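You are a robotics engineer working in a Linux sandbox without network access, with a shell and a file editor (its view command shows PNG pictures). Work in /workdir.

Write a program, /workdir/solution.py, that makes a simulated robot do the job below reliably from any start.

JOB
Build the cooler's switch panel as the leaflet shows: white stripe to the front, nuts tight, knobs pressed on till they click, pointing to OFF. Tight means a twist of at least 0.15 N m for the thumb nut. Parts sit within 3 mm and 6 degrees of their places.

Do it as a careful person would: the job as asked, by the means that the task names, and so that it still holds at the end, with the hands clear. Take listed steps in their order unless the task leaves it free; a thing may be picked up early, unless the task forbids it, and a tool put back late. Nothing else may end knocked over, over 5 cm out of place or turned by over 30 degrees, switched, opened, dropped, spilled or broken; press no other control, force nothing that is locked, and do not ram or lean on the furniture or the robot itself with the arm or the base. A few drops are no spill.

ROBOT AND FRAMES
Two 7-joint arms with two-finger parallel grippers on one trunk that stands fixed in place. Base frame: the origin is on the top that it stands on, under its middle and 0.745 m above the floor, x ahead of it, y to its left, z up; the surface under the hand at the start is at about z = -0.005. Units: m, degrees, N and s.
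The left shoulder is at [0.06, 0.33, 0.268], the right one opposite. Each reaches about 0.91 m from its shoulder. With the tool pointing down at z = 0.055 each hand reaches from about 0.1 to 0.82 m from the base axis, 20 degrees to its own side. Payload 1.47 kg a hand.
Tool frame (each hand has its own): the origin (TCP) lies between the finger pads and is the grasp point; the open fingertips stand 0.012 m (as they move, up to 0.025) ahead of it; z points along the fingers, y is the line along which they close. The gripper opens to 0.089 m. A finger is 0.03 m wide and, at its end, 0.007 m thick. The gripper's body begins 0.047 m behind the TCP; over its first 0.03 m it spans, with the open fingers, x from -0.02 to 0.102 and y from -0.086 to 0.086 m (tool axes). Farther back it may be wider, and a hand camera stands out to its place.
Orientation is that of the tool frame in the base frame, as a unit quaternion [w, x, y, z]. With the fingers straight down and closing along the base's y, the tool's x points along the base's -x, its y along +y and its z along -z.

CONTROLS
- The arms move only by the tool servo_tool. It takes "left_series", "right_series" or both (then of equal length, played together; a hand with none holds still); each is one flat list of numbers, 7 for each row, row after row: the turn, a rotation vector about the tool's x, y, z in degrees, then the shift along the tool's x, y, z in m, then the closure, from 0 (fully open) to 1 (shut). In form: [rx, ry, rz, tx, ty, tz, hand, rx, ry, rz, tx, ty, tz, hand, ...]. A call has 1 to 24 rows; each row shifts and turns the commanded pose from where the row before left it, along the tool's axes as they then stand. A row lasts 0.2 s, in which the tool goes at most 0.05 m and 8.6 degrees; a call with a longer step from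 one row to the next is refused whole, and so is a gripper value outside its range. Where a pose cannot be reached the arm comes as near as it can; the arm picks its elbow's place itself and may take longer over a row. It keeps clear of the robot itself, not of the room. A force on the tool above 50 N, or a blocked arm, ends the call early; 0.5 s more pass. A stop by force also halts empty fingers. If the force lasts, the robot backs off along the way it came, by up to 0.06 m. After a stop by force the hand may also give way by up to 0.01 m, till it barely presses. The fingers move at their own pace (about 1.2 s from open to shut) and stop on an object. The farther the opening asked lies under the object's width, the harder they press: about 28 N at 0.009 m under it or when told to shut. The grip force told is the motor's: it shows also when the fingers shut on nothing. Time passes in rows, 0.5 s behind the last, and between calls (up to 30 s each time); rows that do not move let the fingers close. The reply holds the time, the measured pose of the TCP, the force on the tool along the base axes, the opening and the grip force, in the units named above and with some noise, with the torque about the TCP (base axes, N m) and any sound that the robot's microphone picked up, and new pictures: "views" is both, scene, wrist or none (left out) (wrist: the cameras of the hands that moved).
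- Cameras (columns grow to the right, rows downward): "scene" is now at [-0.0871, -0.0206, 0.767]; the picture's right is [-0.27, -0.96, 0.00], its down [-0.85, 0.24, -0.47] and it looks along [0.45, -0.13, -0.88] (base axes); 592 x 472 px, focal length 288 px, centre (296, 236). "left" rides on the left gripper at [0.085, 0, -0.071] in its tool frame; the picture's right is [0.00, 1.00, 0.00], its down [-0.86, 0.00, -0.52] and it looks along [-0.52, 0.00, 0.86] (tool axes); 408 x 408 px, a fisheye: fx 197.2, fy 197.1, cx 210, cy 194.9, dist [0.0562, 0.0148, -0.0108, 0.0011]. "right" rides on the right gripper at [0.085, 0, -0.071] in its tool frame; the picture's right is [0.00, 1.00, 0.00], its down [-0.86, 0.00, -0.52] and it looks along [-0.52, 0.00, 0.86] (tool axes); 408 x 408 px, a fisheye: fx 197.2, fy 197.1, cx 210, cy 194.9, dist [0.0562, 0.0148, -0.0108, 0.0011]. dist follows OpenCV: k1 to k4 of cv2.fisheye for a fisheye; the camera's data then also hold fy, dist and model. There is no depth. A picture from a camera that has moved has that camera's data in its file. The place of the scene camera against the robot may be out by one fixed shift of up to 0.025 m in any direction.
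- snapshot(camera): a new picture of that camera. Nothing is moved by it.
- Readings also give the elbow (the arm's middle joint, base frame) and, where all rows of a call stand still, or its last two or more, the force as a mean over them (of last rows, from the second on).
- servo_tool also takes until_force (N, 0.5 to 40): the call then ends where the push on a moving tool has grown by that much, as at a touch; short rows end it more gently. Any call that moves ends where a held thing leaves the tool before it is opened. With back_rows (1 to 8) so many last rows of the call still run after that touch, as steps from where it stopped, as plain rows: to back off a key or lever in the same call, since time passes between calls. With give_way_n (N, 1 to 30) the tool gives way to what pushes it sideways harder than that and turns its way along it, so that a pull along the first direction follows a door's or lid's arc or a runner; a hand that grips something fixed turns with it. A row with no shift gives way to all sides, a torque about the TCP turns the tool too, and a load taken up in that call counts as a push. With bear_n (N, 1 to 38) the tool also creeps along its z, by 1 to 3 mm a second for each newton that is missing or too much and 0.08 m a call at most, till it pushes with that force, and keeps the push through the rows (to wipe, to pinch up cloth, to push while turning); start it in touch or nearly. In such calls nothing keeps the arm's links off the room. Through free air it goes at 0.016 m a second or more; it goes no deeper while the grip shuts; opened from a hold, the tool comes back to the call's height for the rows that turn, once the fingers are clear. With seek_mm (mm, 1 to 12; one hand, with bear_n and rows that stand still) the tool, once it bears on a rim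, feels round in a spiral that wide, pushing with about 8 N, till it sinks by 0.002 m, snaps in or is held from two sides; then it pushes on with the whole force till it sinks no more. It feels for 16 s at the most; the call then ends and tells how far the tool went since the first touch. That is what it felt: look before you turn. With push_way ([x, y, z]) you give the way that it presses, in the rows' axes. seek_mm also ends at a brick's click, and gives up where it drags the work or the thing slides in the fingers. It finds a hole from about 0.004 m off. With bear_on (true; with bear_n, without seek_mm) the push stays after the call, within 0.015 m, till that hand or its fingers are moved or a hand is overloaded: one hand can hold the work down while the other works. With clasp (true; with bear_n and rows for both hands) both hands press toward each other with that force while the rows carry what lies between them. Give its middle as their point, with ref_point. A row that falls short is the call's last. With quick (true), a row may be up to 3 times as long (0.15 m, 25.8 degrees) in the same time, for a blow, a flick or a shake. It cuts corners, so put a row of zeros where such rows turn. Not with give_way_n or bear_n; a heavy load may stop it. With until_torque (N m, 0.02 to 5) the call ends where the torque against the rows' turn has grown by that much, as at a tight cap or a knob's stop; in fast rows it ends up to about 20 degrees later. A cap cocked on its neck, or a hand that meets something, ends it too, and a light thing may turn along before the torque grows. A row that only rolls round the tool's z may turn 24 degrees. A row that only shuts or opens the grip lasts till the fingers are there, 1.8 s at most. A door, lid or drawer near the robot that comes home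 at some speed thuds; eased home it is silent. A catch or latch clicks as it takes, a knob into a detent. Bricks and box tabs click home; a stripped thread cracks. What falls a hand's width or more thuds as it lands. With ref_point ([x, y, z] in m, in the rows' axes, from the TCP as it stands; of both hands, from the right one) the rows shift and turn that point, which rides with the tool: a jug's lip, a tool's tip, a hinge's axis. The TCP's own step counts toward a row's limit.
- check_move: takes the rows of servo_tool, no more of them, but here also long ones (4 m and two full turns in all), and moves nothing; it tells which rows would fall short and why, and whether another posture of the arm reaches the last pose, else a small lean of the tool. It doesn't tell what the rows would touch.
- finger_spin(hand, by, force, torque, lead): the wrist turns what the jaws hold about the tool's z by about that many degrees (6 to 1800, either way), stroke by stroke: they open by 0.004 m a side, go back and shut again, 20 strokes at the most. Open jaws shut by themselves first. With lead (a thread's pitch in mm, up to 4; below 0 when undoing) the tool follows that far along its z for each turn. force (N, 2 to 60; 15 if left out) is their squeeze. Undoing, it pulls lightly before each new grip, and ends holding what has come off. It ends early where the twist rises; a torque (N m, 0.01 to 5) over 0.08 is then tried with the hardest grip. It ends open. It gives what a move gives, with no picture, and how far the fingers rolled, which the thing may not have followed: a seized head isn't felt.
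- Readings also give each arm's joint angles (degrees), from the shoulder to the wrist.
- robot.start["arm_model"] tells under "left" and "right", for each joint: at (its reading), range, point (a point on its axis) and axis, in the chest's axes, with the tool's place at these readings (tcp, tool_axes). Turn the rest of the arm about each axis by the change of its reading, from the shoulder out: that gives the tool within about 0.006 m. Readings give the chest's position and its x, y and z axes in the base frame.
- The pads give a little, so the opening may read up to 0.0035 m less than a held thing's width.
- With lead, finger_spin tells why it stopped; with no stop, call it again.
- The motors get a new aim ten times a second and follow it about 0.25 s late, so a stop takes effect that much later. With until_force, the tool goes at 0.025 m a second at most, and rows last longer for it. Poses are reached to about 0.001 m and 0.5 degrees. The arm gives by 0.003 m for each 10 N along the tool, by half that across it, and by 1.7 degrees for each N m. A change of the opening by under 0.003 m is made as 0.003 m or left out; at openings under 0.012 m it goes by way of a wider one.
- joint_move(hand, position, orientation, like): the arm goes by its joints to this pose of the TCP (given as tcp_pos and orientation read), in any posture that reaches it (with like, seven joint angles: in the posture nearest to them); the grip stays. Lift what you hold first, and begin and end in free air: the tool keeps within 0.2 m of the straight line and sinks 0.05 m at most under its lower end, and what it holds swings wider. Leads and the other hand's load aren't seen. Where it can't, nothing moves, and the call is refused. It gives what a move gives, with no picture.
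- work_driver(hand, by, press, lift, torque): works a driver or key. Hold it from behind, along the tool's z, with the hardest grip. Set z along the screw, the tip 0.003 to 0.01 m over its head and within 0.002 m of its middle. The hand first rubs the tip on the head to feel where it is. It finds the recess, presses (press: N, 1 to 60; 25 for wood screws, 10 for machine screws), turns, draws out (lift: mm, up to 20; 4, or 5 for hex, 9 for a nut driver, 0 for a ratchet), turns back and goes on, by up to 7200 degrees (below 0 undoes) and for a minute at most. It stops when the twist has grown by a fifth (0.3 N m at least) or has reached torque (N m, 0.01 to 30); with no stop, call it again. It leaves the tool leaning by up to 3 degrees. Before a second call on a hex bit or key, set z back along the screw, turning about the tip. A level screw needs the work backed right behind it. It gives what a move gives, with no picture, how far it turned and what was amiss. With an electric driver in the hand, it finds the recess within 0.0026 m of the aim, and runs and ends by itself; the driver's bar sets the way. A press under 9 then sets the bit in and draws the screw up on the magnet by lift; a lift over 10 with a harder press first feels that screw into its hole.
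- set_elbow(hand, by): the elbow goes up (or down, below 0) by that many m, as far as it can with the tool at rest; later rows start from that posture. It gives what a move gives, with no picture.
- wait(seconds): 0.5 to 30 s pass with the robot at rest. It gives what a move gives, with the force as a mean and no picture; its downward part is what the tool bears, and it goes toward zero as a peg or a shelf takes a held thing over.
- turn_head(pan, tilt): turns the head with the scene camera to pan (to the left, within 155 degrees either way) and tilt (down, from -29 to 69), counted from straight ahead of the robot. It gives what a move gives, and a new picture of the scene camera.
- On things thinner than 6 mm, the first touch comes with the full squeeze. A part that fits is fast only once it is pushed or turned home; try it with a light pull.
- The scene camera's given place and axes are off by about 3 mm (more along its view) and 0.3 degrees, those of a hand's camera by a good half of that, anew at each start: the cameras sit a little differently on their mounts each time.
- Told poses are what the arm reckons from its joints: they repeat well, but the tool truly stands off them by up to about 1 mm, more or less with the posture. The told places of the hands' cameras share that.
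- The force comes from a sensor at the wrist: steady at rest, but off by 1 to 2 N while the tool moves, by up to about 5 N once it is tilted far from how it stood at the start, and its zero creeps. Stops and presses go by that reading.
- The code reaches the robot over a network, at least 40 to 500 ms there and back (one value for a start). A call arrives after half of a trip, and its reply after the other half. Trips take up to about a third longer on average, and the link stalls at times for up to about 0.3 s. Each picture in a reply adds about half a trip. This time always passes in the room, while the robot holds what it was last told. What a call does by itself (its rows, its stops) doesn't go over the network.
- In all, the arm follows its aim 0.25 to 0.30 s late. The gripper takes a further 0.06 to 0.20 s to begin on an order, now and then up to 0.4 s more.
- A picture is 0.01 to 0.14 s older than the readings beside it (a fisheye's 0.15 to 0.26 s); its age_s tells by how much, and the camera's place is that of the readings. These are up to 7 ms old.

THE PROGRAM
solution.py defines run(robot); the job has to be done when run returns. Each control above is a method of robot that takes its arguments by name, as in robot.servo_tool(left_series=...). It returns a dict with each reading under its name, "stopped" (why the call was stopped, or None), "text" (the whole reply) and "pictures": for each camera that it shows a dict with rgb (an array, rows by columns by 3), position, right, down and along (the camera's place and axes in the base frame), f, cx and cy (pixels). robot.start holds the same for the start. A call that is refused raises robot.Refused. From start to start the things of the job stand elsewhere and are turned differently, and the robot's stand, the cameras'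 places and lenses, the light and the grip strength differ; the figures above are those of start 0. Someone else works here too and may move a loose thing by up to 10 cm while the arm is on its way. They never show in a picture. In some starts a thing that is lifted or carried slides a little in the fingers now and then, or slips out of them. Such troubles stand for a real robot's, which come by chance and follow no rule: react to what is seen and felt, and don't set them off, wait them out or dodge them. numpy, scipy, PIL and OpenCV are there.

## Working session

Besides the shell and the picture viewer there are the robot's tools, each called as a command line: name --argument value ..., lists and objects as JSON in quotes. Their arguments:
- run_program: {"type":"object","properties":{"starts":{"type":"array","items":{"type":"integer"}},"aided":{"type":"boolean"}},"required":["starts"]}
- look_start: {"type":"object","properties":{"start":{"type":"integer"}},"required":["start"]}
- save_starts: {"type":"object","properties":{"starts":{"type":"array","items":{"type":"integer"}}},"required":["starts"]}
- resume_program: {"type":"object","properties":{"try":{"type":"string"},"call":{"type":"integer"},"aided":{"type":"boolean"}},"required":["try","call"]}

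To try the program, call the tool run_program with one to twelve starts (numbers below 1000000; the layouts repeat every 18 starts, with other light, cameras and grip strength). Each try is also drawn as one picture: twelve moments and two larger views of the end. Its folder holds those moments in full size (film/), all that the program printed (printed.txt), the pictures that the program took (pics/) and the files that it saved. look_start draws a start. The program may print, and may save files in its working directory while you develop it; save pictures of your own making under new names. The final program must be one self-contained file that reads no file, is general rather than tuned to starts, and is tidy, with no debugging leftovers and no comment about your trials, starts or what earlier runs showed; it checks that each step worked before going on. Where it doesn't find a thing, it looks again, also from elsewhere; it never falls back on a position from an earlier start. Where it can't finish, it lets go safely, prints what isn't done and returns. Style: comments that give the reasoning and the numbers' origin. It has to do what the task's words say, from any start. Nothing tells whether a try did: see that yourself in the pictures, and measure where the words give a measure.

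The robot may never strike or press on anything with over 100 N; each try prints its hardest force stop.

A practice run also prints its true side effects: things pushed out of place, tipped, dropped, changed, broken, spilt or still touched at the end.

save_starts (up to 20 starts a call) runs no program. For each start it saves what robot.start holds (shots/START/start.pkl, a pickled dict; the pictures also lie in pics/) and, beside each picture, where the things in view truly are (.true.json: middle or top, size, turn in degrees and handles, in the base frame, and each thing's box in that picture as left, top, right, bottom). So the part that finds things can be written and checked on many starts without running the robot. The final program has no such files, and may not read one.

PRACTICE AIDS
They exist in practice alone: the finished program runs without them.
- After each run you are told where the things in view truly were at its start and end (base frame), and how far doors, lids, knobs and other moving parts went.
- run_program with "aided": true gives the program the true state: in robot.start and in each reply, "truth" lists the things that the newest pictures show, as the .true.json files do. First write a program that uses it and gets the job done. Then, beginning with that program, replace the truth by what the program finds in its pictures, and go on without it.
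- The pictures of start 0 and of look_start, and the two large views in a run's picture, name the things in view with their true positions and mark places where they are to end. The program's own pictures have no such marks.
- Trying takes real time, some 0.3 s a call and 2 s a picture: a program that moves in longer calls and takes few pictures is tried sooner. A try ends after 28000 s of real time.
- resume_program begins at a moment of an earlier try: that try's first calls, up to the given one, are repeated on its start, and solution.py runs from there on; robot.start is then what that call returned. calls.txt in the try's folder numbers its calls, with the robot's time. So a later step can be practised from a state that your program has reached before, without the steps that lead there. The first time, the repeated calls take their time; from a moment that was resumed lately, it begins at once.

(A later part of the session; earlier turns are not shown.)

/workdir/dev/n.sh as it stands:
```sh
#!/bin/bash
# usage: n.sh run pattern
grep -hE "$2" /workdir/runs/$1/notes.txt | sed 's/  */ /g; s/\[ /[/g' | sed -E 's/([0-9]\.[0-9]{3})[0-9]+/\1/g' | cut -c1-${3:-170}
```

View /workdir/runs/025_start111/film.png

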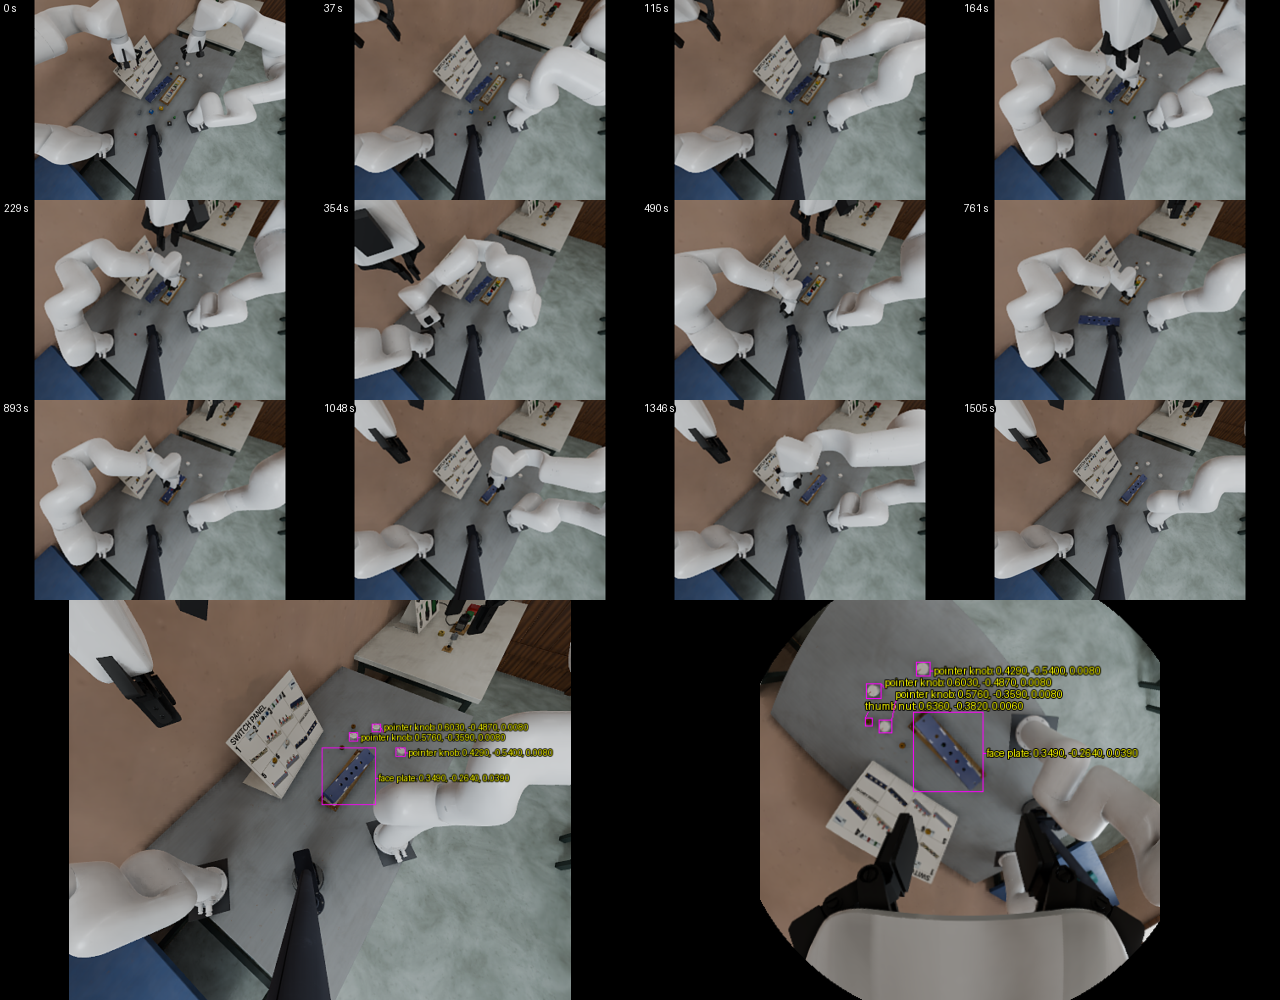

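```bash
cd /workdir && cat src/h_parts.py src/i_plan.py
```

```text
# ----------------------------------------------------------------------------
# The parts: how each is found and how it may be held
# ----------------------------------------------------------------------------

# A part that is there scores over the first; other things hardly ever reach the second.
LIKELY, SURE = 0.2, 0.5


# tool is the tool's pose in the part's frame, and width is the part's width between the fingers.
Hold = namedtuple('Hold', 'price tool width')


class Part(Thing):
    """A loose part; its measures are in mm.

    widths maps each yaw of the hand against the part to the part's width there.
    tips are the heights of the fingertips over its foot, the best first, and offsets places along it.
    period is the turn after which it fits its seat again, and marks tell its front from its back.
    falls are the turns, about its own axis and then about a level one, after which it can lie still.
    """

    def __init__(self, name, kind, widths, tips, period, falls, marks=(), offsets=(0,)):
        # With a shape of its own a part can tell itself from its twins in the backdrop.
        super().__init__(name, Shape(*kind.solids))
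        self.widths, self.tips, self.period, self.marks, self.offsets = widths, tips, period, marks, offsets
        self.falls = [turn(0, tilt) @ turn(2, yaw) for yaw, tilt in falls]
        self.kind, self.round = kind, kind.round[0]
        self.seat, self.dropped, self.lost_at = None, False, []
        self.jams, self.redone = 0, 0  # How often it has stuck on its way in, and how often been taken out again.
        self.perched = False  # Whether it has fallen on something, so that its pose is known only roughly.

    def lose(self):
        self.lost_at.append(self.pose)
        self.pose = None

    def drop(self):
        self.dropped = True
        self.lose()

    def foot(self, at):
        return apply(at, self.shape.rims()[0])[:, 2].min()

    def overlaps(self, at, thing):
        """Whether at a pose the part would lie in its twin's place, or deeper in a thing than a rough fit explains."""
        twin = thing.name == self.name and norm(apply(at, self.shape.middle) - thing.middle) < 12 * MM
        return twin or thing.gap(apply(at, self.shape.rims()[0]), 0).min() < -5 * MM

    def lies_flat(self, at, height):
        """Whether at a pose the part rests on a bench of that height alone."""
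        stable = min(norm(rotation[2] - at[2, :3]) for rotation in [np.eye(3)] + self.falls) < 0.02
        return stable and abs(self.foot(at) - height) < 2 * MM

    def lying(self, spot, rotation):
        """The pose in which the part, turned so, rests with its middle over a spot."""
        under = [*(rotation @ self.shape.middle)[:2], (self.shape.rims()[0] @ rotation[2]).min()]
        return pose(spot - under, rotation)

    def holds(self, pitches, edgewise=False):
        """The ways to hold the part as it lies; with edgewise, also those at the very edge of the 30 mm wide fingers."""
        tips = self.tips + (self.tips[-1] + 4,) * self.dropped if upright(self.pose) else (2.5, 5, 8, 12, 18)
        heights = apply(self.pose, self.shape.rims()[0])[:, 2] / MM
        waist = (self.tips[0] * MM + self.shape.high[2]) / 2
        for pitch, (yaw, width), tip, offset in itertools.product(pitches, self.widths.items(), tips, self.offsets):
            x, y, z = self.pose[:3, :3] @ turn(2, yaw)[:, 1]
            axes = downward(np.degrees(np.arctan2(-x, y)), pitch)
            # A leaning finger dips one corner.  As a rule that corner is drawn in towards the
            # part's middle, so that the finger's end crosses the middle at most 3 mm higher.
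            end = axes[:, 0] * np.copysign(1, axes[2, 0])
            usual = 3 / max(end[2], 0.2)
            for corner in [usual] + [c for c in (5.5, 24.5) if edgewise and abs(c - usual) > 5]:
                height = heights.min() + max(tip + min(corner, usual) * end[2], 2.5 + corner * end[2])
                middle = [*apply(self.pose, [offset * MM, 0, waist])[:2], height * MM]
                tool = inverse(self.pose) @ pose(middle + (15 - corner) * MM * end - fingertip(width * MM) * axes[:, 2], axes)
                clear = (self.shape.distance(apply(tool, HAND[:, 1:4] * MM)) > HAND[:, 4] * MM).all()
                if abs(z) < 0.1 and clear and height < heights.max() - 5.5:
                    price = 3 * abs(pitch) + 30 * tips.index(tip) + 2 * abs(offset) + 50 * (corner != usual)
                    yield Hold(price, tool, width * MM)

    def scored(self, views, rough, spread=ON_BENCH):
        """A score from 0 to 1 and the pose whose outline fits the edges next to a rough pose."""
        if self.round and lean_of(rough) < 1:
            spread = spread[:5] + (0,)
        at, quality = refine(views, self.shape, rough, spread, (3, 2, 2))
        # The capacitor has next to no colour of its own, so good edges alone will do for it.
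        return quality * max(resemblance(views, self.shape, at), quality * (self.kind is CAPACITOR)), at

    def turned(self, at, rotation):
        """A pose turned about the part's middle."""
        pivot = pose(apply(at, self.shape.middle))
        return pivot @ pose(rotation=rotation) @ inverse(pivot) @ at

    def fit(self, views, rough, spread):
        """Like scored, from a pose that may be 18 mm off and turned any way round."""
        half = self.period // 2 if upright(rough) else 180
        yaws = [0] if self.round and upright(rough) else range(-7, 8) if self.kind is PLATE else range(-half, half, 15)
        gains, poses = aim(views, self.shape, [self.turned(rough, turn(2, yaw)) for yaw in yaws], 0.018)
        crests = [i for i in np.argsort(-gains) if gains[i] >= max(gains[i - 1], np.roll(gains, -1)[i])]
        best = max((self.scored(views, at, spread) for at in [rough] + [poses[i] for i in crests[:4]]), key=first)
        if LIKELY / 3 < best[0] < SURE:
            # Faint colours aim poorly, so the edges get a chance from some places nearby.
            best = max(best, *(self.scored(views, shifted(best[1], 4 * MM * way), spread) for way in HEXAGON), key=first)
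        return best

    def askew(self, views, best):
        """Tilts a fit in steps of 20 degrees for as long as its score grows."""
        while True:
            tilts = Rotation.from_rotvec(20 * HEXAGON, degrees=True).as_matrix()
            better = max((self.scored(views, self.turned(best[1], tilt), FREE) for tilt in tilts), key=first)
            if better[0] < best[0] + 0.03:
                return best
            best = better

    def recognise(self, views, rough, perched=False):
        """Like fit, but a part that has been dropped may lie on any side, and its marks tell which way round it is."""
        spot = np.append(apply(rough, self.shape.middle)[:2], self.foot(rough))
        others = [self.lying(spot, rotation) for rotation in [np.eye(3)] + self.falls
                  if self.dropped and norm(rotation[2] - rough[2, :3]) > 0.1]
        fits = [self.fit(views, start, LEVEL if perched else ON_BENCH) for start in [rough] + others]
        if perched:
            fits = [self.askew(views, fit) if fit[0] > LIKELY / 2 else fit for fit in fits]
        score, at = max(fits, key=first)
        return score, self.oriented(views, at, rough)

    def evidence(self, views, at):
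        """How well the views bear out the part's marks at a pose; 0 if they don't show their places."""
        return sum(mark(views, self.shape, at) for mark in self.marks)

    def oriented(self, views, at, expected=None):
        """Of the poses with the same outline, the one whose marks are seen; failing that, the one most as expected."""
        turns = [np.eye(3)]
        if self.kind is KNOB:
            # On its side it rests on one of its flats.
            turns = [turn(2, yaw) @ turn(0, over) for over in (0, 180) for yaw in range(0, 360, 8 if abs(at[2, 2]) > 0.5 else 30)]
        elif self.kind is CAPACITOR:
            turns += [turn(1, 180)] * self.dropped
        elif self.marks and upright(at):
            turns.append(turn(2, 180))
        pivot = self.shape.middle * UP
        poses = [at @ pose(pivot - rotation @ pivot, rotation) for rotation in turns]
        at = max(poses, key=lambda p: (self.evidence(views, p), -apart(p, at if expected is None else expected)[1]))
        for _ in range(2 * (self.kind is KNOB and upright(at))):
            at = at @ pose(yaw=pointer_error(views, self.shape, at))
        return at


def all_parts():
    def all_round(width, start=0):
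        return dict.fromkeys(range(start, 360, 30), width)

    sides, over = [(0, 90), (90, 90), (270, 90)], [(0, 180)]
    # The fingertips stay over the 8 mm high frames and rings, and over the feet of lamp and fuse holder.
    # A switch on its back is propped up by its terminals; lamp, fuse holder and nut can lie on their feet's rims.
    parts = [Part(colour + ' switch', switch_shape(colour), {0: 26, 90: 30, 180: 26, 270: 30}, (10,), 360,
                  sides + [(180, 117)], [partial(coloured_mark, 'brass', 'bench')]) for colour in ('yellow', 'black', 'blue')]
    parts += [Part('fuse holder', FUSE, all_round(13), (15.5,), 30, [(0, 98)]),
              Part('pilot lamp', LAMP, all_round(12), (15,), 30, [(0, 97)]),
              Part('capacitor', CAPACITOR, {0: 36, 90: 18, 180: 36, 270: 18}, (12,), 180, sides + over, [lettering]),
              Part('face plate', PLATE, {0: 58, 180: 58}, (9, 14), 360, [], [long_words], (0, 30, -30, 60, -60))]
    parts += [Part('thumb nut', NUT, all_round(22), (4,), 30, [(0, 47), (0, 90)] + over) for _ in range(2)]
    # A knob has twelve flats.  Taken by its corners it would turn in the fingers.
    return parts + [Part('pointer knob', KNOB, all_round(38, 15), (3.5, 8), 360, [(15, 90)], [partial(coloured_mark, colour, 'white') for colour in ('red', 'hole')])
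                    for _ in range(3)]


def peaks(layer, where):
    """The cells of a layer's local maxima, the highest first."""
    cells = np.argwhere((layer == cv2.dilate(layer, np.ones((5, 5)))) & (layer > 0.15) & where)
    return sorted(map(tuple, cells), key=lambda cell: -layer[cell])


def dark_spots(views, height, centre, span):
    """The capacitor's top is as grey as the bench: it shows by its dark, colourless sides alone."""
    chart = Chart(views, height + 0.006, centre, (span, span))
    dark = np.clip(-chart.tints[..., 0], 0, 0.3) * (norm(chart.tints[..., 1:]) < 0.1)
    return 10 * (blurred(dark, 4) - blurred(dark, 10)) * np.minimum(chart.weight / 400 ** 2, 1)


def nearest(views, place):
    """The five nearest views of a place."""
    shown = [view for view in views if view.shows(place[None] + 0.016 * UP)[0]]
    return sorted(shown, key=lambda view: norm(view.eye - place))[:5] or views[-1:]


def stand_outs(views, part, poses, count):
    """The few poses, each within 40 mm of a given one, at which a part best explains what differs from the backdrop."""
    aims = sorted((aim(nearest(views, at[:3, 3]), part.shape, [at], 0.04) for at in poses), key=lambda found: -found[0][0])
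    return [at for (gain,), (at,) in aims[:count] if gain > 0]


def find_parts(room, views, wanted, centre, span):
    """Gives a pose to each wanted part that the views show within span of centre."""
    chart = Chart(views, room.height + 0.016, centre, (span, span))
    ground = chart.points(np.stack(np.indices(chart.weight.shape), -1)) - 0.016 * UP
    free = (chart.weight > 1) & on_bench(room, ground)
    for thing in room.body + room.things():
        free &= thing.gap(ground + 3 * MM * UP, 0.006, 0) > 0
    dark = np.any([footplate.gap(ground, 0.01, 0) < 0 for footplate in room.footplates], 0)
    corners = [pose([*(footplate.middle[:2] + (x, y)), room.height]) for footplate in room.footplates
               for x in (-0.07, 0.07) for y in (-0.06, 0, 0.06)]
    corners = [at for at in corners if np.abs(at[:2, 3] - centre[:2]).max() < span]

    def hints(part):
        """Rough poses that are worth a fit."""
        if part.kind is PLATE:
            yield shifted(chart.find(PLATE, range(0, 180, 4), free, rim=10)[1], -0.016 * UP)
        else:
            layer = dark_spots(views, room.height, centre, span) if part.kind is CAPACITOR else chart.likeness(part.shape)
            # The footplates' dark corners look like dark parts, and must not crowd out the other hints.
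            yield from (pose(ground[cell]) for cell in peaks(layer, free & ~dark)[:6] + peaks(layer, free & dark)[:3])
            yield from stand_outs(views, part, corners, 2)
        if part.dropped:
            # It may lie on the chassis, on its frames, on the switches or on the plate.
            places = [[x, 0, z] for x in np.linspace(-0.13, 0.13, 5) for z in (0.011, 0.018, 0.027, 0.037, 0.05)]
            yaw = yaw_of(part.lost_at[-1])
            yield from stand_outs(views, part, [pose(place, yaw=yaw) for place in apply(room.chassis.pose, places)], 3)

    for part in sorted(wanted, key=lambda p: (p.kind is CAPACITOR, -p.shape.size)):
        best = LIKELY
        for rough in hints(part):
            score, at = part.recognise(nearest(views, rough[:3, 3]), rough, not part.lies_flat(rough, room.height))
            # A place where the part has been missed before may hold a mere look-alike.
            score -= 0.1 * sum(apart(at, lost)[0] < 0.025 for lost in part.lost_at)
            if not any(part.overlaps(at, thing) for thing in room.body + room.things(part)): note('cand', part.name, score, at, true_of(part, at))  #D
            if score > best and not any(part.overlaps(at, thing) for thing in room.body + room.things(part)):
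                best, part.pose, part.perched = score, at, not part.lies_flat(at, room.height)
            if best > SURE:
                break
        if part.pose is not None:
            free &= part.gap(ground, 0.008, 0) > 0
            note('found', part.name, best, part.pose, true_of(part, part.pose))  #D


# ----------------------------------------------------------------------------
# Planning: which hand takes a part, how, and whether it has to be set down on the way
# ----------------------------------------------------------------------------

# A hand at a part whose pose is at.  Its joints are those of the hand hovering over it.
Grasp = namedtuple('Grasp', 'price arm hold at opening joints')
Plan = namedtuple('Plan', 'price start end final')
LET_GO = 8 * MM  # How far the fingers open past a part to release it.
PITCHES = (0, 15, -15, 27, -27)  # Near a pillar a hand has to lean.


def hover_over(room, tool, way=UP):
    """The pose along a way from tool at which a held part clears the 55 mm studs."""
    return shifted(tool, max(room.height + 0.12 - tool[2, 3], 0.06) * way / way[2])


def way_in(tool):
    """The line on which a hand comes to a part: along the fingers, but no flatter than 45 degrees."""
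    x, y, z = -tool[:3, 2]
    return np.array([x, y, max(z, np.hypot(x, y))])


def cheapest(options):
    return min(filter(None, options), key=first, default=None)


class Planner:
    """Prices the ways of moving one part.  A price counts roughly in degrees of wrist travel."""

    def __init__(self, room, part):
        self.room, self.part, self.known = room, part, {}

    def reach(self, arm, tool, gap, way, mate):
        """The price of working at a tool pose and the posture for hovering over it, or None.

        mate is the grasp at the other end of the carry, if that is known.
        """
        wrist = mate and flipped(mate.joints)
        key = (arm, gap, wrist, *np.round([*way, *tool.flat], 4))
            self.known[key] = self.work_out(arm, tool, hover_over(self.room, tool, way), gap, wrist)

    def work_out(self, arm, tool, hover, gap, wrist):
        joints = postures(arm.side, tool)
        if not len(joints):
            return None
        balls = np.concatenate([HAND, finger_balls(gap)])
        centres = np.array([apply(m, balls[:, 1:4] * MM) for m in np.linspace(tool, hover, 5)])
        gaps = self.room.gaps(centres, balls[:, 4] * MM, self.part).min(0)
        if gaps.min() < 0:
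            return None
        fixed = 5000 * np.clip(0.01 - gaps[1:], 0, None).sum()
        for mishap in self.room.mishaps:
            distance, angle = apart(mishap.at @ mishap.hold.tool, tool)
            fixed += (mishap.arm is arm and distance < 0.03) * (30 + 120 * (angle < 10))
        # Behind the mast is hard to get to.
        x, y, _ = hover[:3, 3] - SHOULDER[arm.side]
        fixed += 100 * (np.degrees(np.arctan2(y, x)) * SENSE[arm.side][0] > 115)
        # Plain postures are best: the arm in one plane and off its joints' ends.
        price = np.abs(joints) @ [0, 0, 0.6, 0, 1, 0, 0.1] + 4 * np.clip(25 - slack(joints), 0, None)
        # Flipping the wrist during a carry would swing the part sideways by 45 degrees or more.
        price += 100 * flipped(joints) if wrist is None else 600 * (flipped(joints) != wrist)
        for batch in np.array_split(np.argsort(price), len(joints) // 24 + 1):
            spare = arm.spare(joints[batch], gap, self.part)
            prices = fixed + price[batch] + 1500 * np.clip(0.02 - spare[:, -7:], 0, None).sum(1)
            for k in [k for k in np.argsort(prices) if spare[k].min() >= 0][:3]:
                high = arm.slid_posture(joints[batch[k]], hover, gap, self.part)
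                if high is not None:
                    return prices[k], high
        return None

    def start(self, arm, hold, at, mate=None):
        """The grasp that takes the part from a pose, or None."""
        tool = at @ hold.tool
        for extra, opening in ((0, hold.width + 2 * LET_GO), (40, hold.width + LET_GO)):
            found = self.reach(arm, tool, opening, way_in(tool), mate)
            if found:
                return Grasp(hold.price + extra + found[0], arm, hold, at, opening, found[1])
        return None

    def end(self, arm, hold, at, mate=None):
        """The grasp that leaves the part at a pose, or None."""
        found = self.reach(arm, at @ hold.tool, hold.width + LET_GO, UP, mate)
        return found and Grasp(found[0], arm, hold, at, hold.width + LET_GO, found[1])

    def starts(self, at, pitches, edgewise=False):
        """The few best grasps of each arm for taking the part from a pose."""
        holds = list(self.part.holds(pitches, edgewise))
        found = [[self.start(arm, hold, at) for hold in holds] for arm in self.room.arms]
        return [grasp for grasps in found for grasp in sorted(filter(None, grasps), key=first)[:3]]

    @staticmethod
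    def join(start, end, final=False):
        return start and end and Plan(start.price + end.price + 0.2 * norm((end.joints - start.joints) * WEIGHTS), start, end, final)

    def resting_places(self, rotation):
        """Lists of poses, turned all round, at free spots of the bench; first those that suit both arms."""
        room, rim = self.room, self.part.shape.rims()[0][::4]
        spots = bench_spots(room, room.chassis.middle, 0.5)
        spots = spots[on_bench(room, spots, 0.12) & (spots[:, 0] > 0.1)] * [1, 1, 0] + room.height * UP
        obstacles = room.body + room.footplates + room.things(self.part)
        free = np.min([thing.gap(spots + 0.01 * UP, 0, 0.2) for thing in obstacles], 0)
        stretch = [np.abs(norm((spots - at)[:, :2]) - 0.42) for at in SHOULDER.values()]
        price = np.max(stretch, 0) + np.min(stretch, 0) - 4 * np.minimum(free, 0.1)
        for _ in range(8):
            spot = spots[price.argmin()]
            price[norm(spots - spot) < 0.1] += 1
            poses = [self.part.lying(spot, turn(2, yaw) @ rotation) for yaw in range(0, 360, 30)]
            yield [at for at in poses if min(thing.gap(apply(at, rim), 0).min() for thing in obstacles) > 0.025]

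    def put_by(self, start, rotation):
        """The plan that leaves the part, turned so, anywhere on the bench; as low as the fingers allow."""
        def plans():
            for poses in self.resting_places(rotation):
                for at in poses[:1]:
                    low = apply(at @ start.hold.tool, finger_balls(start.hold.width)[:, 1:4] * MM)[:, 2].min()
                    poses = [shifted(at, max(self.room.height + 2 * MM - low, 0) * UP) for at in poses]
                yield cheapest(self.join(start, self.end(start.arm, start.hold, at, start)) for at in poses)

        return cheapest(itertools.islice(filter(None, plans()), 2))

    def aside(self):
        """The plan that moves the part, as it lies, to a free spot of the bench."""
        at = self.part.pose
        return next(filter(None, (self.put_by(start, at[:3, :3]) for start in sorted(self.starts(at, PITCHES, True), key=first))), None)

    def to_feet(self, at):
        """The plan that tips a fallen part up by about a quarter turn: the hand leans one way, then the other.

        It can lean by 65 degrees with its camera on top, and by 35 with its camera underneath.
        """
        angle = 90 if lean_of(at) > 150 else min(lean_of(at), 100)
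        plans = []
        for pitch, sense in ((35, 1), (30, 1), (35 - angle, -1), (30 - angle, -1)):
            for start in self.starts(at, [pitch]):
                tipped = at @ start.hold.tool @ pose(rotation=turn(1, sense * angle)) @ inverse(start.hold.tool)
                if lean_of(tipped) < lean_of(at) - angle + 12:
                    plans.append((start.price, start, tipped[:3, :3]))
        return next(filter(None, (self.put_by(start, rotation) for _, start, rotation in sorted(plans, key=first))), None)

    def to_seat(self, ends, at):
        """The cheapest plan from a pose to one of some grasps, which are sorted by price."""
        best = None
        for end in ends:
            if best and end.price + end.hold.price > best.price:
                break
            best = cheapest([best, self.join(self.start(end.arm, end.hold, at, end), end, True)])
        return best

    def plan(self, seat, pitches):
        """The next move on the part's way to its seat, or None."""
        part, onward = self.part, self.to_feet
        if part.perched:
            return self.aside()
        if upright(part.pose):
            seats = [seat @ pose(yaw=yaw) for yaw in range(0, 360, part.period)]
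            ends = filter(None, itertools.starmap(self.end, itertools.product(self.room.arms, part.holds(pitches), seats)))
            # At the seat an awkward hold counts twice.
            onward = partial(self.to_seat, sorted((end._replace(price=end.price + end.hold.price) for end in ends), key=first))
        plans = [onward(part.pose)]
        if not plans[0] or plans[0].price > (300 if plans[0].final else 450):
            starts = self.starts(part.pose, [0])
            if not starts or cheapest(starts).price > 150:
                starts = self.starts(part.pose, [0, 15, -15, 27, -27, 37, -39, -50], True)
            for poses in self.resting_places(part.pose[:3, :3]):
                alike = part.period == 30 and upright(part.pose)
                for group in [poses] if alike else zip(poses):
                    leg = cheapest(self.join(s, self.end(s.arm, s.hold, at, s)) for s in starts for at in group)
                    rest = leg and onward(leg.end.at)
                    if rest:
                        plans.append(leg._replace(price=leg.price + rest.price + 150))
                if len(plans) > 3:
                    break
        return cheapest(plans)
```

```bash
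cd /workdir && dev/n.sh 025_start107 "." 200 | awk -F'#' '{split($2,a,"]"); if (a[1]>=193 && a[1]<=440) print}' | grep -vE "settled|touch|pin|seat " | head -90
```

```text
[300/280#193] LETGO capacitor <[393.3 -248.9 114. ] y-49.0 l179.6>
[304/282#196] PRINT Trying again: (test) capacitor.
[308/285#198] move left [0.250 -0.145 0.158 ] [68. 12. 0. 114. -0. 54. 87.] off 0.410
[309/286#199] sweep left 0.332 0.185
[312/287#200] move left [0.294 -0.161 0.177] [65. 8. 0. 121. -0. 36. -30.] off 5.9
[313/288#201] sweep left 0.155 0.361
[316/289#202] move left [0.351 -0.129 0.177] [58. 8. 0. 121. -0. 36. -96.] off 2.7
[316/290#203] sweep left 0.093 0.511
[320/292#204] move left [0.282 -0.158 0.216] [66. -1. -0. 130. -0. 26. 22.] off 4.4
[321/293#205] sweep left 0.052 0.597
[321/328#205] cand capacitor 0.866 <[233. -265.1 -7.7] y-6.9 l89.2> T[154.6 25.6 2.7 y-41.1 l90]
[321/328#205] found capacitor 0.866 <[233. -265.1 -7.7] y-6.9 l89.2> T[154.6 25.6 2.7 y-41.1 l90]
[321/332#205] PLAN face plate left 68.21 False <[0. 0. 30.4] y-0.0 l180.0> [69. 70. 7. 27. -7. 84. -20.] [56. 3. -6. 134. 0. 43. 47.]
[355/348#207] move left [0.295 -0.348 0.113] [69. 70. 7. 27. -7. 84. -20.] off 0.580
[360/352#211] measure face plate 2 0.321 0 <[294.9 -347.6 -6.6] y-92.7 l0.0> 0.637 0.285 T[0.2 0.6 1.6 y-0.3 l0]
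[368/357#216] grip face plate 0.058 [0.861 -0.706 0.307] [0.3 0.4 0.5]
[371/362#218] move left [0.217 -0.297 0.113] [78. 41. -3. 77. 2. 62. -20.] off 0.487
[374/365#219] move left [0.339 0.000 0.113] [56. 3. -6. 134. 0. 43. 47.] off 0.486
[387/379#230] PRINT Trying again: no hand can bring what looks like the capacitor to its seat.
[390/381#231] move left [0.168 -0.061 0.218] [74. -22. -0. 145. -0. 42. -12.] off 0.4
[391/382#232] sweep left 0.334 0.143
[392/383#233] move right [0.266 -0.203 0.580] [32. -22. 0. 75. 0. 127. 81.] off 1.8
[396/385#234] move left [0.161 -0.158 0.196 ] [78. -2. -0. 129. -0. 37. 146.] off 8.644
[397/386#235] sweep left 0.146 0.286
[400/387#236] move left [0.270 -0.110 0.195] [64. -8. -0. 141. -0. 22. 61.] off 1.3
[400/388#237] sweep left 0.108 0.401
[404/390#238] move left [0.159 0.109 0.580] [66. -22. 0. 75. 0. 127. 61.] off 5
[409/393#239] move right [0.293 -0.340 0.224] [-3. -50. 0. 157. 0. 73. -146.] off 2.254
[410/394#240] sweep right 0.176 0.627
[410/399#240] cand capacitor 0.138 <[387.8 -253.5 14.6] y-144.0 l180.0> T[-0.8 3.5 -19.6 y96.0 l90]
[410/401#240] cand capacitor 0.001 <[34.9 -74.4 2.2] y-172.4 l90.0> T[360.4 -182.0 -7.2 y124.4 l90]
[410/406#240] cand capacitor 0.016 <[267.6 -330.6 14.6] y175.8 l180.0> T[119.4 80.6 -19.6 y136.2 l90]
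[410/408#240] cand capacitor 0.010 <[401.4 -69.3 11.2] y88.9 l90.0> T[-24.9 -180.4 -16.2 y-136.9 l90]
[410/413#240] cand capacitor 0.105 <[416.7 -443.2 14.6] y-3.2 l180.0> T[-29.7 193.2 -19.6 y-44.8 l90]
[410/423#240] cand capacitor 0.018 <[155.2 -299.5 -6.4] y175.4 l0.0> T[231.8 49.5 1.4 y136.6 l90]
[410/445#240] cand capacitor 0.404 <[149.3 -502.9 2.7] y76.4 l80.5> T[227.9 256.2 -7.7 y-124.4 l90]
[410/453#240] cand capacitor 0.452 <[139.4 -537. -8.3] y-10.0 l33.8> T[243.4 291.0 3.3 y-38.0 l90]
[410/453#240] found capacitor 0.452 <[139.4 -537. -8.3] y-10.0 l33.8> T[243.4 291.0 3.3 y-38.0 l90]
[410/456#240] PLAN pointer knob right 145.8 False <[2.1 -2.1 30.8] y-45.0 l165.0> [-69. -20. 0. 156. 0. 60. 0.] [53. 36. 3. 84. -1. 75. 4.]
[445/473#242] move right [0.151 -0.566 0.113] [-69. -20. 0. 156. 0. 60. 0.] off 0.343
[449/478#246] measure pointer knob 2 0.683 0 <[140.4 -541.2 -7.2] y-24.0 l0.0> 1.371 0 T[0.6 0.2 2.2 y-5.0 l0]
[458/483#251] grip pointer knob 0.038 [-0.851 0.541 -0.053] [0. -0.1 0.6]
[463/489#253] move right [0.434 -0.072 0.258] [35. -4. 0. 116. 0. 68. 4.] off 4.419
[465/491#254] move right [0.382 0.127 0.113] [53. 36. 3. 84. -1. 75. 4.] off 1.282
[477/503#264] PRINT Trying again: no hand can bring what looks like the capacitor to its seat.
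[480/505#265] move right [0.404 -0.099 0.179] [34. -7. 0. 133. 0. 54. 5.] off 3.468
[483/507#266] move right [0.107 -0.553 0.201] [-78. -51. 0. 161. 0. 70. -43.] off 2.185
[484/508#267] sweep right 0.464 0.242
[487/510#268] move right [0.143 -0.543 0.229] [-69. -52. 0. 157. 0. 75. 99.] off 0.2
[488/511#269] sweep right 0.195 0.445
[492/513#270] move right [0.162 -0.607 0.169] [-70. -31. 0. 156. 0. 56. -68.] off 1.558
[493/514#271] sweep right 0.135 0.651
[497/516#272] move right [0.167 -0.601 0.237] [-68. -61. 0. 168. 0. 48. 84.] off 0.4
[498/517#273] sweep right 0.086 0.791
[498/520#273] cand capacitor 0.238 <[317. -655.4 2.2] y22.2 l90.0> T[70.7 395.0 -7.2 y-70.2 l90]
[498/522#273] cand capacitor 0.037 <[226.5 -504.9 -6.4] y171.0 l0.0> T[160.5 254.9 1.4 y141.0 l90]
[498/524#273] cand capacitor 0.050 <[191.4 -501.5 -6.4] y-11.6 l0.0> T[195.6 251.5 1.4 y-36.4 l90]
[498/526#273] cand capacitor 0.011 <[83.5 -503.4 11.2] y1.1 l90.0> T[303.3 263.9 -16.2 y-49.1 l90]
[498/529#273] cand capacitor 0.044 <[154.3 -464.7 2.2] y-161.8 l90.0> T[232.7 225.2 -7.2 y113.8 l90]
[498/536#273] cand capacitor 0.353 <[-17.3 -377.5 14.6] y178.8 l180.0> T[404.3 127.5 -19.6 y133.2 l90]
[498/567#273] found capacitor 0.353 <[-17.3 -377.5 14.6] y178.8 l180.0> T[404.3 127.5 -19.6 y133.2 l90]
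[498/568#273] PRINT Trying again: no hand can bring what looks like the capacitor to its seat.
[530/583#274] move right [0.003 -0.535 0.160] [-105. -54. 0. 169. 0. 65. 78.] off 1
[531/584#275] sweep right 0.258 0.145
[532/585#276] move right [-0.105 -0.525 0.207] [-130. -44. 0. 157. 0. 67. 118.] off 0.488
[533/586#277] sweep right 0.113 0.270
[538/589#278] move right [-0.102 -0.466 0.182] [-140. -56. 0. 166. 0. 69. -56.] off 4.025
[538/590#279] sweep right 0.069 0.370
[540/591#280] move right [-0.006 -0.531 0.245 ] [-108. -56. 0. 156. 0. 80. -85.] off 3.336
[541/591#281] sweep right 0.030 0.417
[541/595#281] cand capacitor 0.176 <[164.9 -332.7 -6.4] y-5.1 l0.0> T[222.1 82.7 1.4 y-42.9 l90]
[541/600#281] cand capacitor 0.122 <[86.4 -414.5 14.6] y90.2 l180.0> T[300.6 164.5 -19.6 y-138.2 l90]
[541/602#281] cand capacitor 0.021 <[74.2 -520.6 11.2] y178.3 l90.0> T[312.5 260.1 -16.2 y133.7 l90]
[541/636#281] cand capacitor 0.790 <[213.4 -273.6 46.9] y-105.0 l78.6> T[183.6 25.9 -51.9 y57.0 l90]
[541/637#281] found capacitor 0.790 <[213.4 -273.6 46.9] y-105.0 l78.6> T[183.6 25.9 -51.9 y57.0 l90]
[541/637#281] PRINT Trying again: no hand can bring what looks like the capacitor to its seat.
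[575/652#282] move right [0.243 -0.198 0.226] [36. -72. 0. 169. 0. 68. -128.] off 1.408
[576/653#283] sweep right 0.419 0.199
[581/656#284] move right [0.251 -0.211 0.226] [32. -72. 0. 169. 0. 68. 115.] off 2.497
[582/657#285] sweep right 0.189 0.413
[588/660#286] move right [0.286 -0.148 0.159] [39. -46. 0. 170. 0. 40. -156.] off 2
[589/661#287] sweep right 0.112 0.596
[591/662#288] move right [0.345 -0.382 0.159] [-10. -46. 0. 170. 0. 40. -145.] off 2.4
[592/663#289] sweep right 0.074 0.713
[592/668#289] cand capacitor 0.220 <[382.7 -254.1 11.2] y89.2 l90.0> T[-6.2 4.2 -16.2 y-137.2 l90]
[592/670#289] cand capacitor 0.228 <[243.8 -456.5 -6.4] y-9.2 l0.0> T[143.2 206.5 1.4 y-38.8 l90]
[592/672#289] cand capacitor 0.047 <[262. -168.1 11.2] y-86.7 l90.0> T[135.4 -81.3 -16.2 y38.7 l90]
[592/672#289] cand capacitor 0.036 <[55.1 -106.7 2.2] y29.9 l90.0> T[329.2 -153.5 -7.2 y-77.9 l90]
[592/675#289] cand capacitor 0.024 <[266. -323.9 2.2] y-159.4 l90.0> T[120.6 84.4 -7.2 y111.4 l90]
[592/676#289] cand capacitor 0.122 <[-6.4 -82.1 11.2] y97.6 l90.0> T[383.0 -169.3 -16.2 y-145.6 l90]
```

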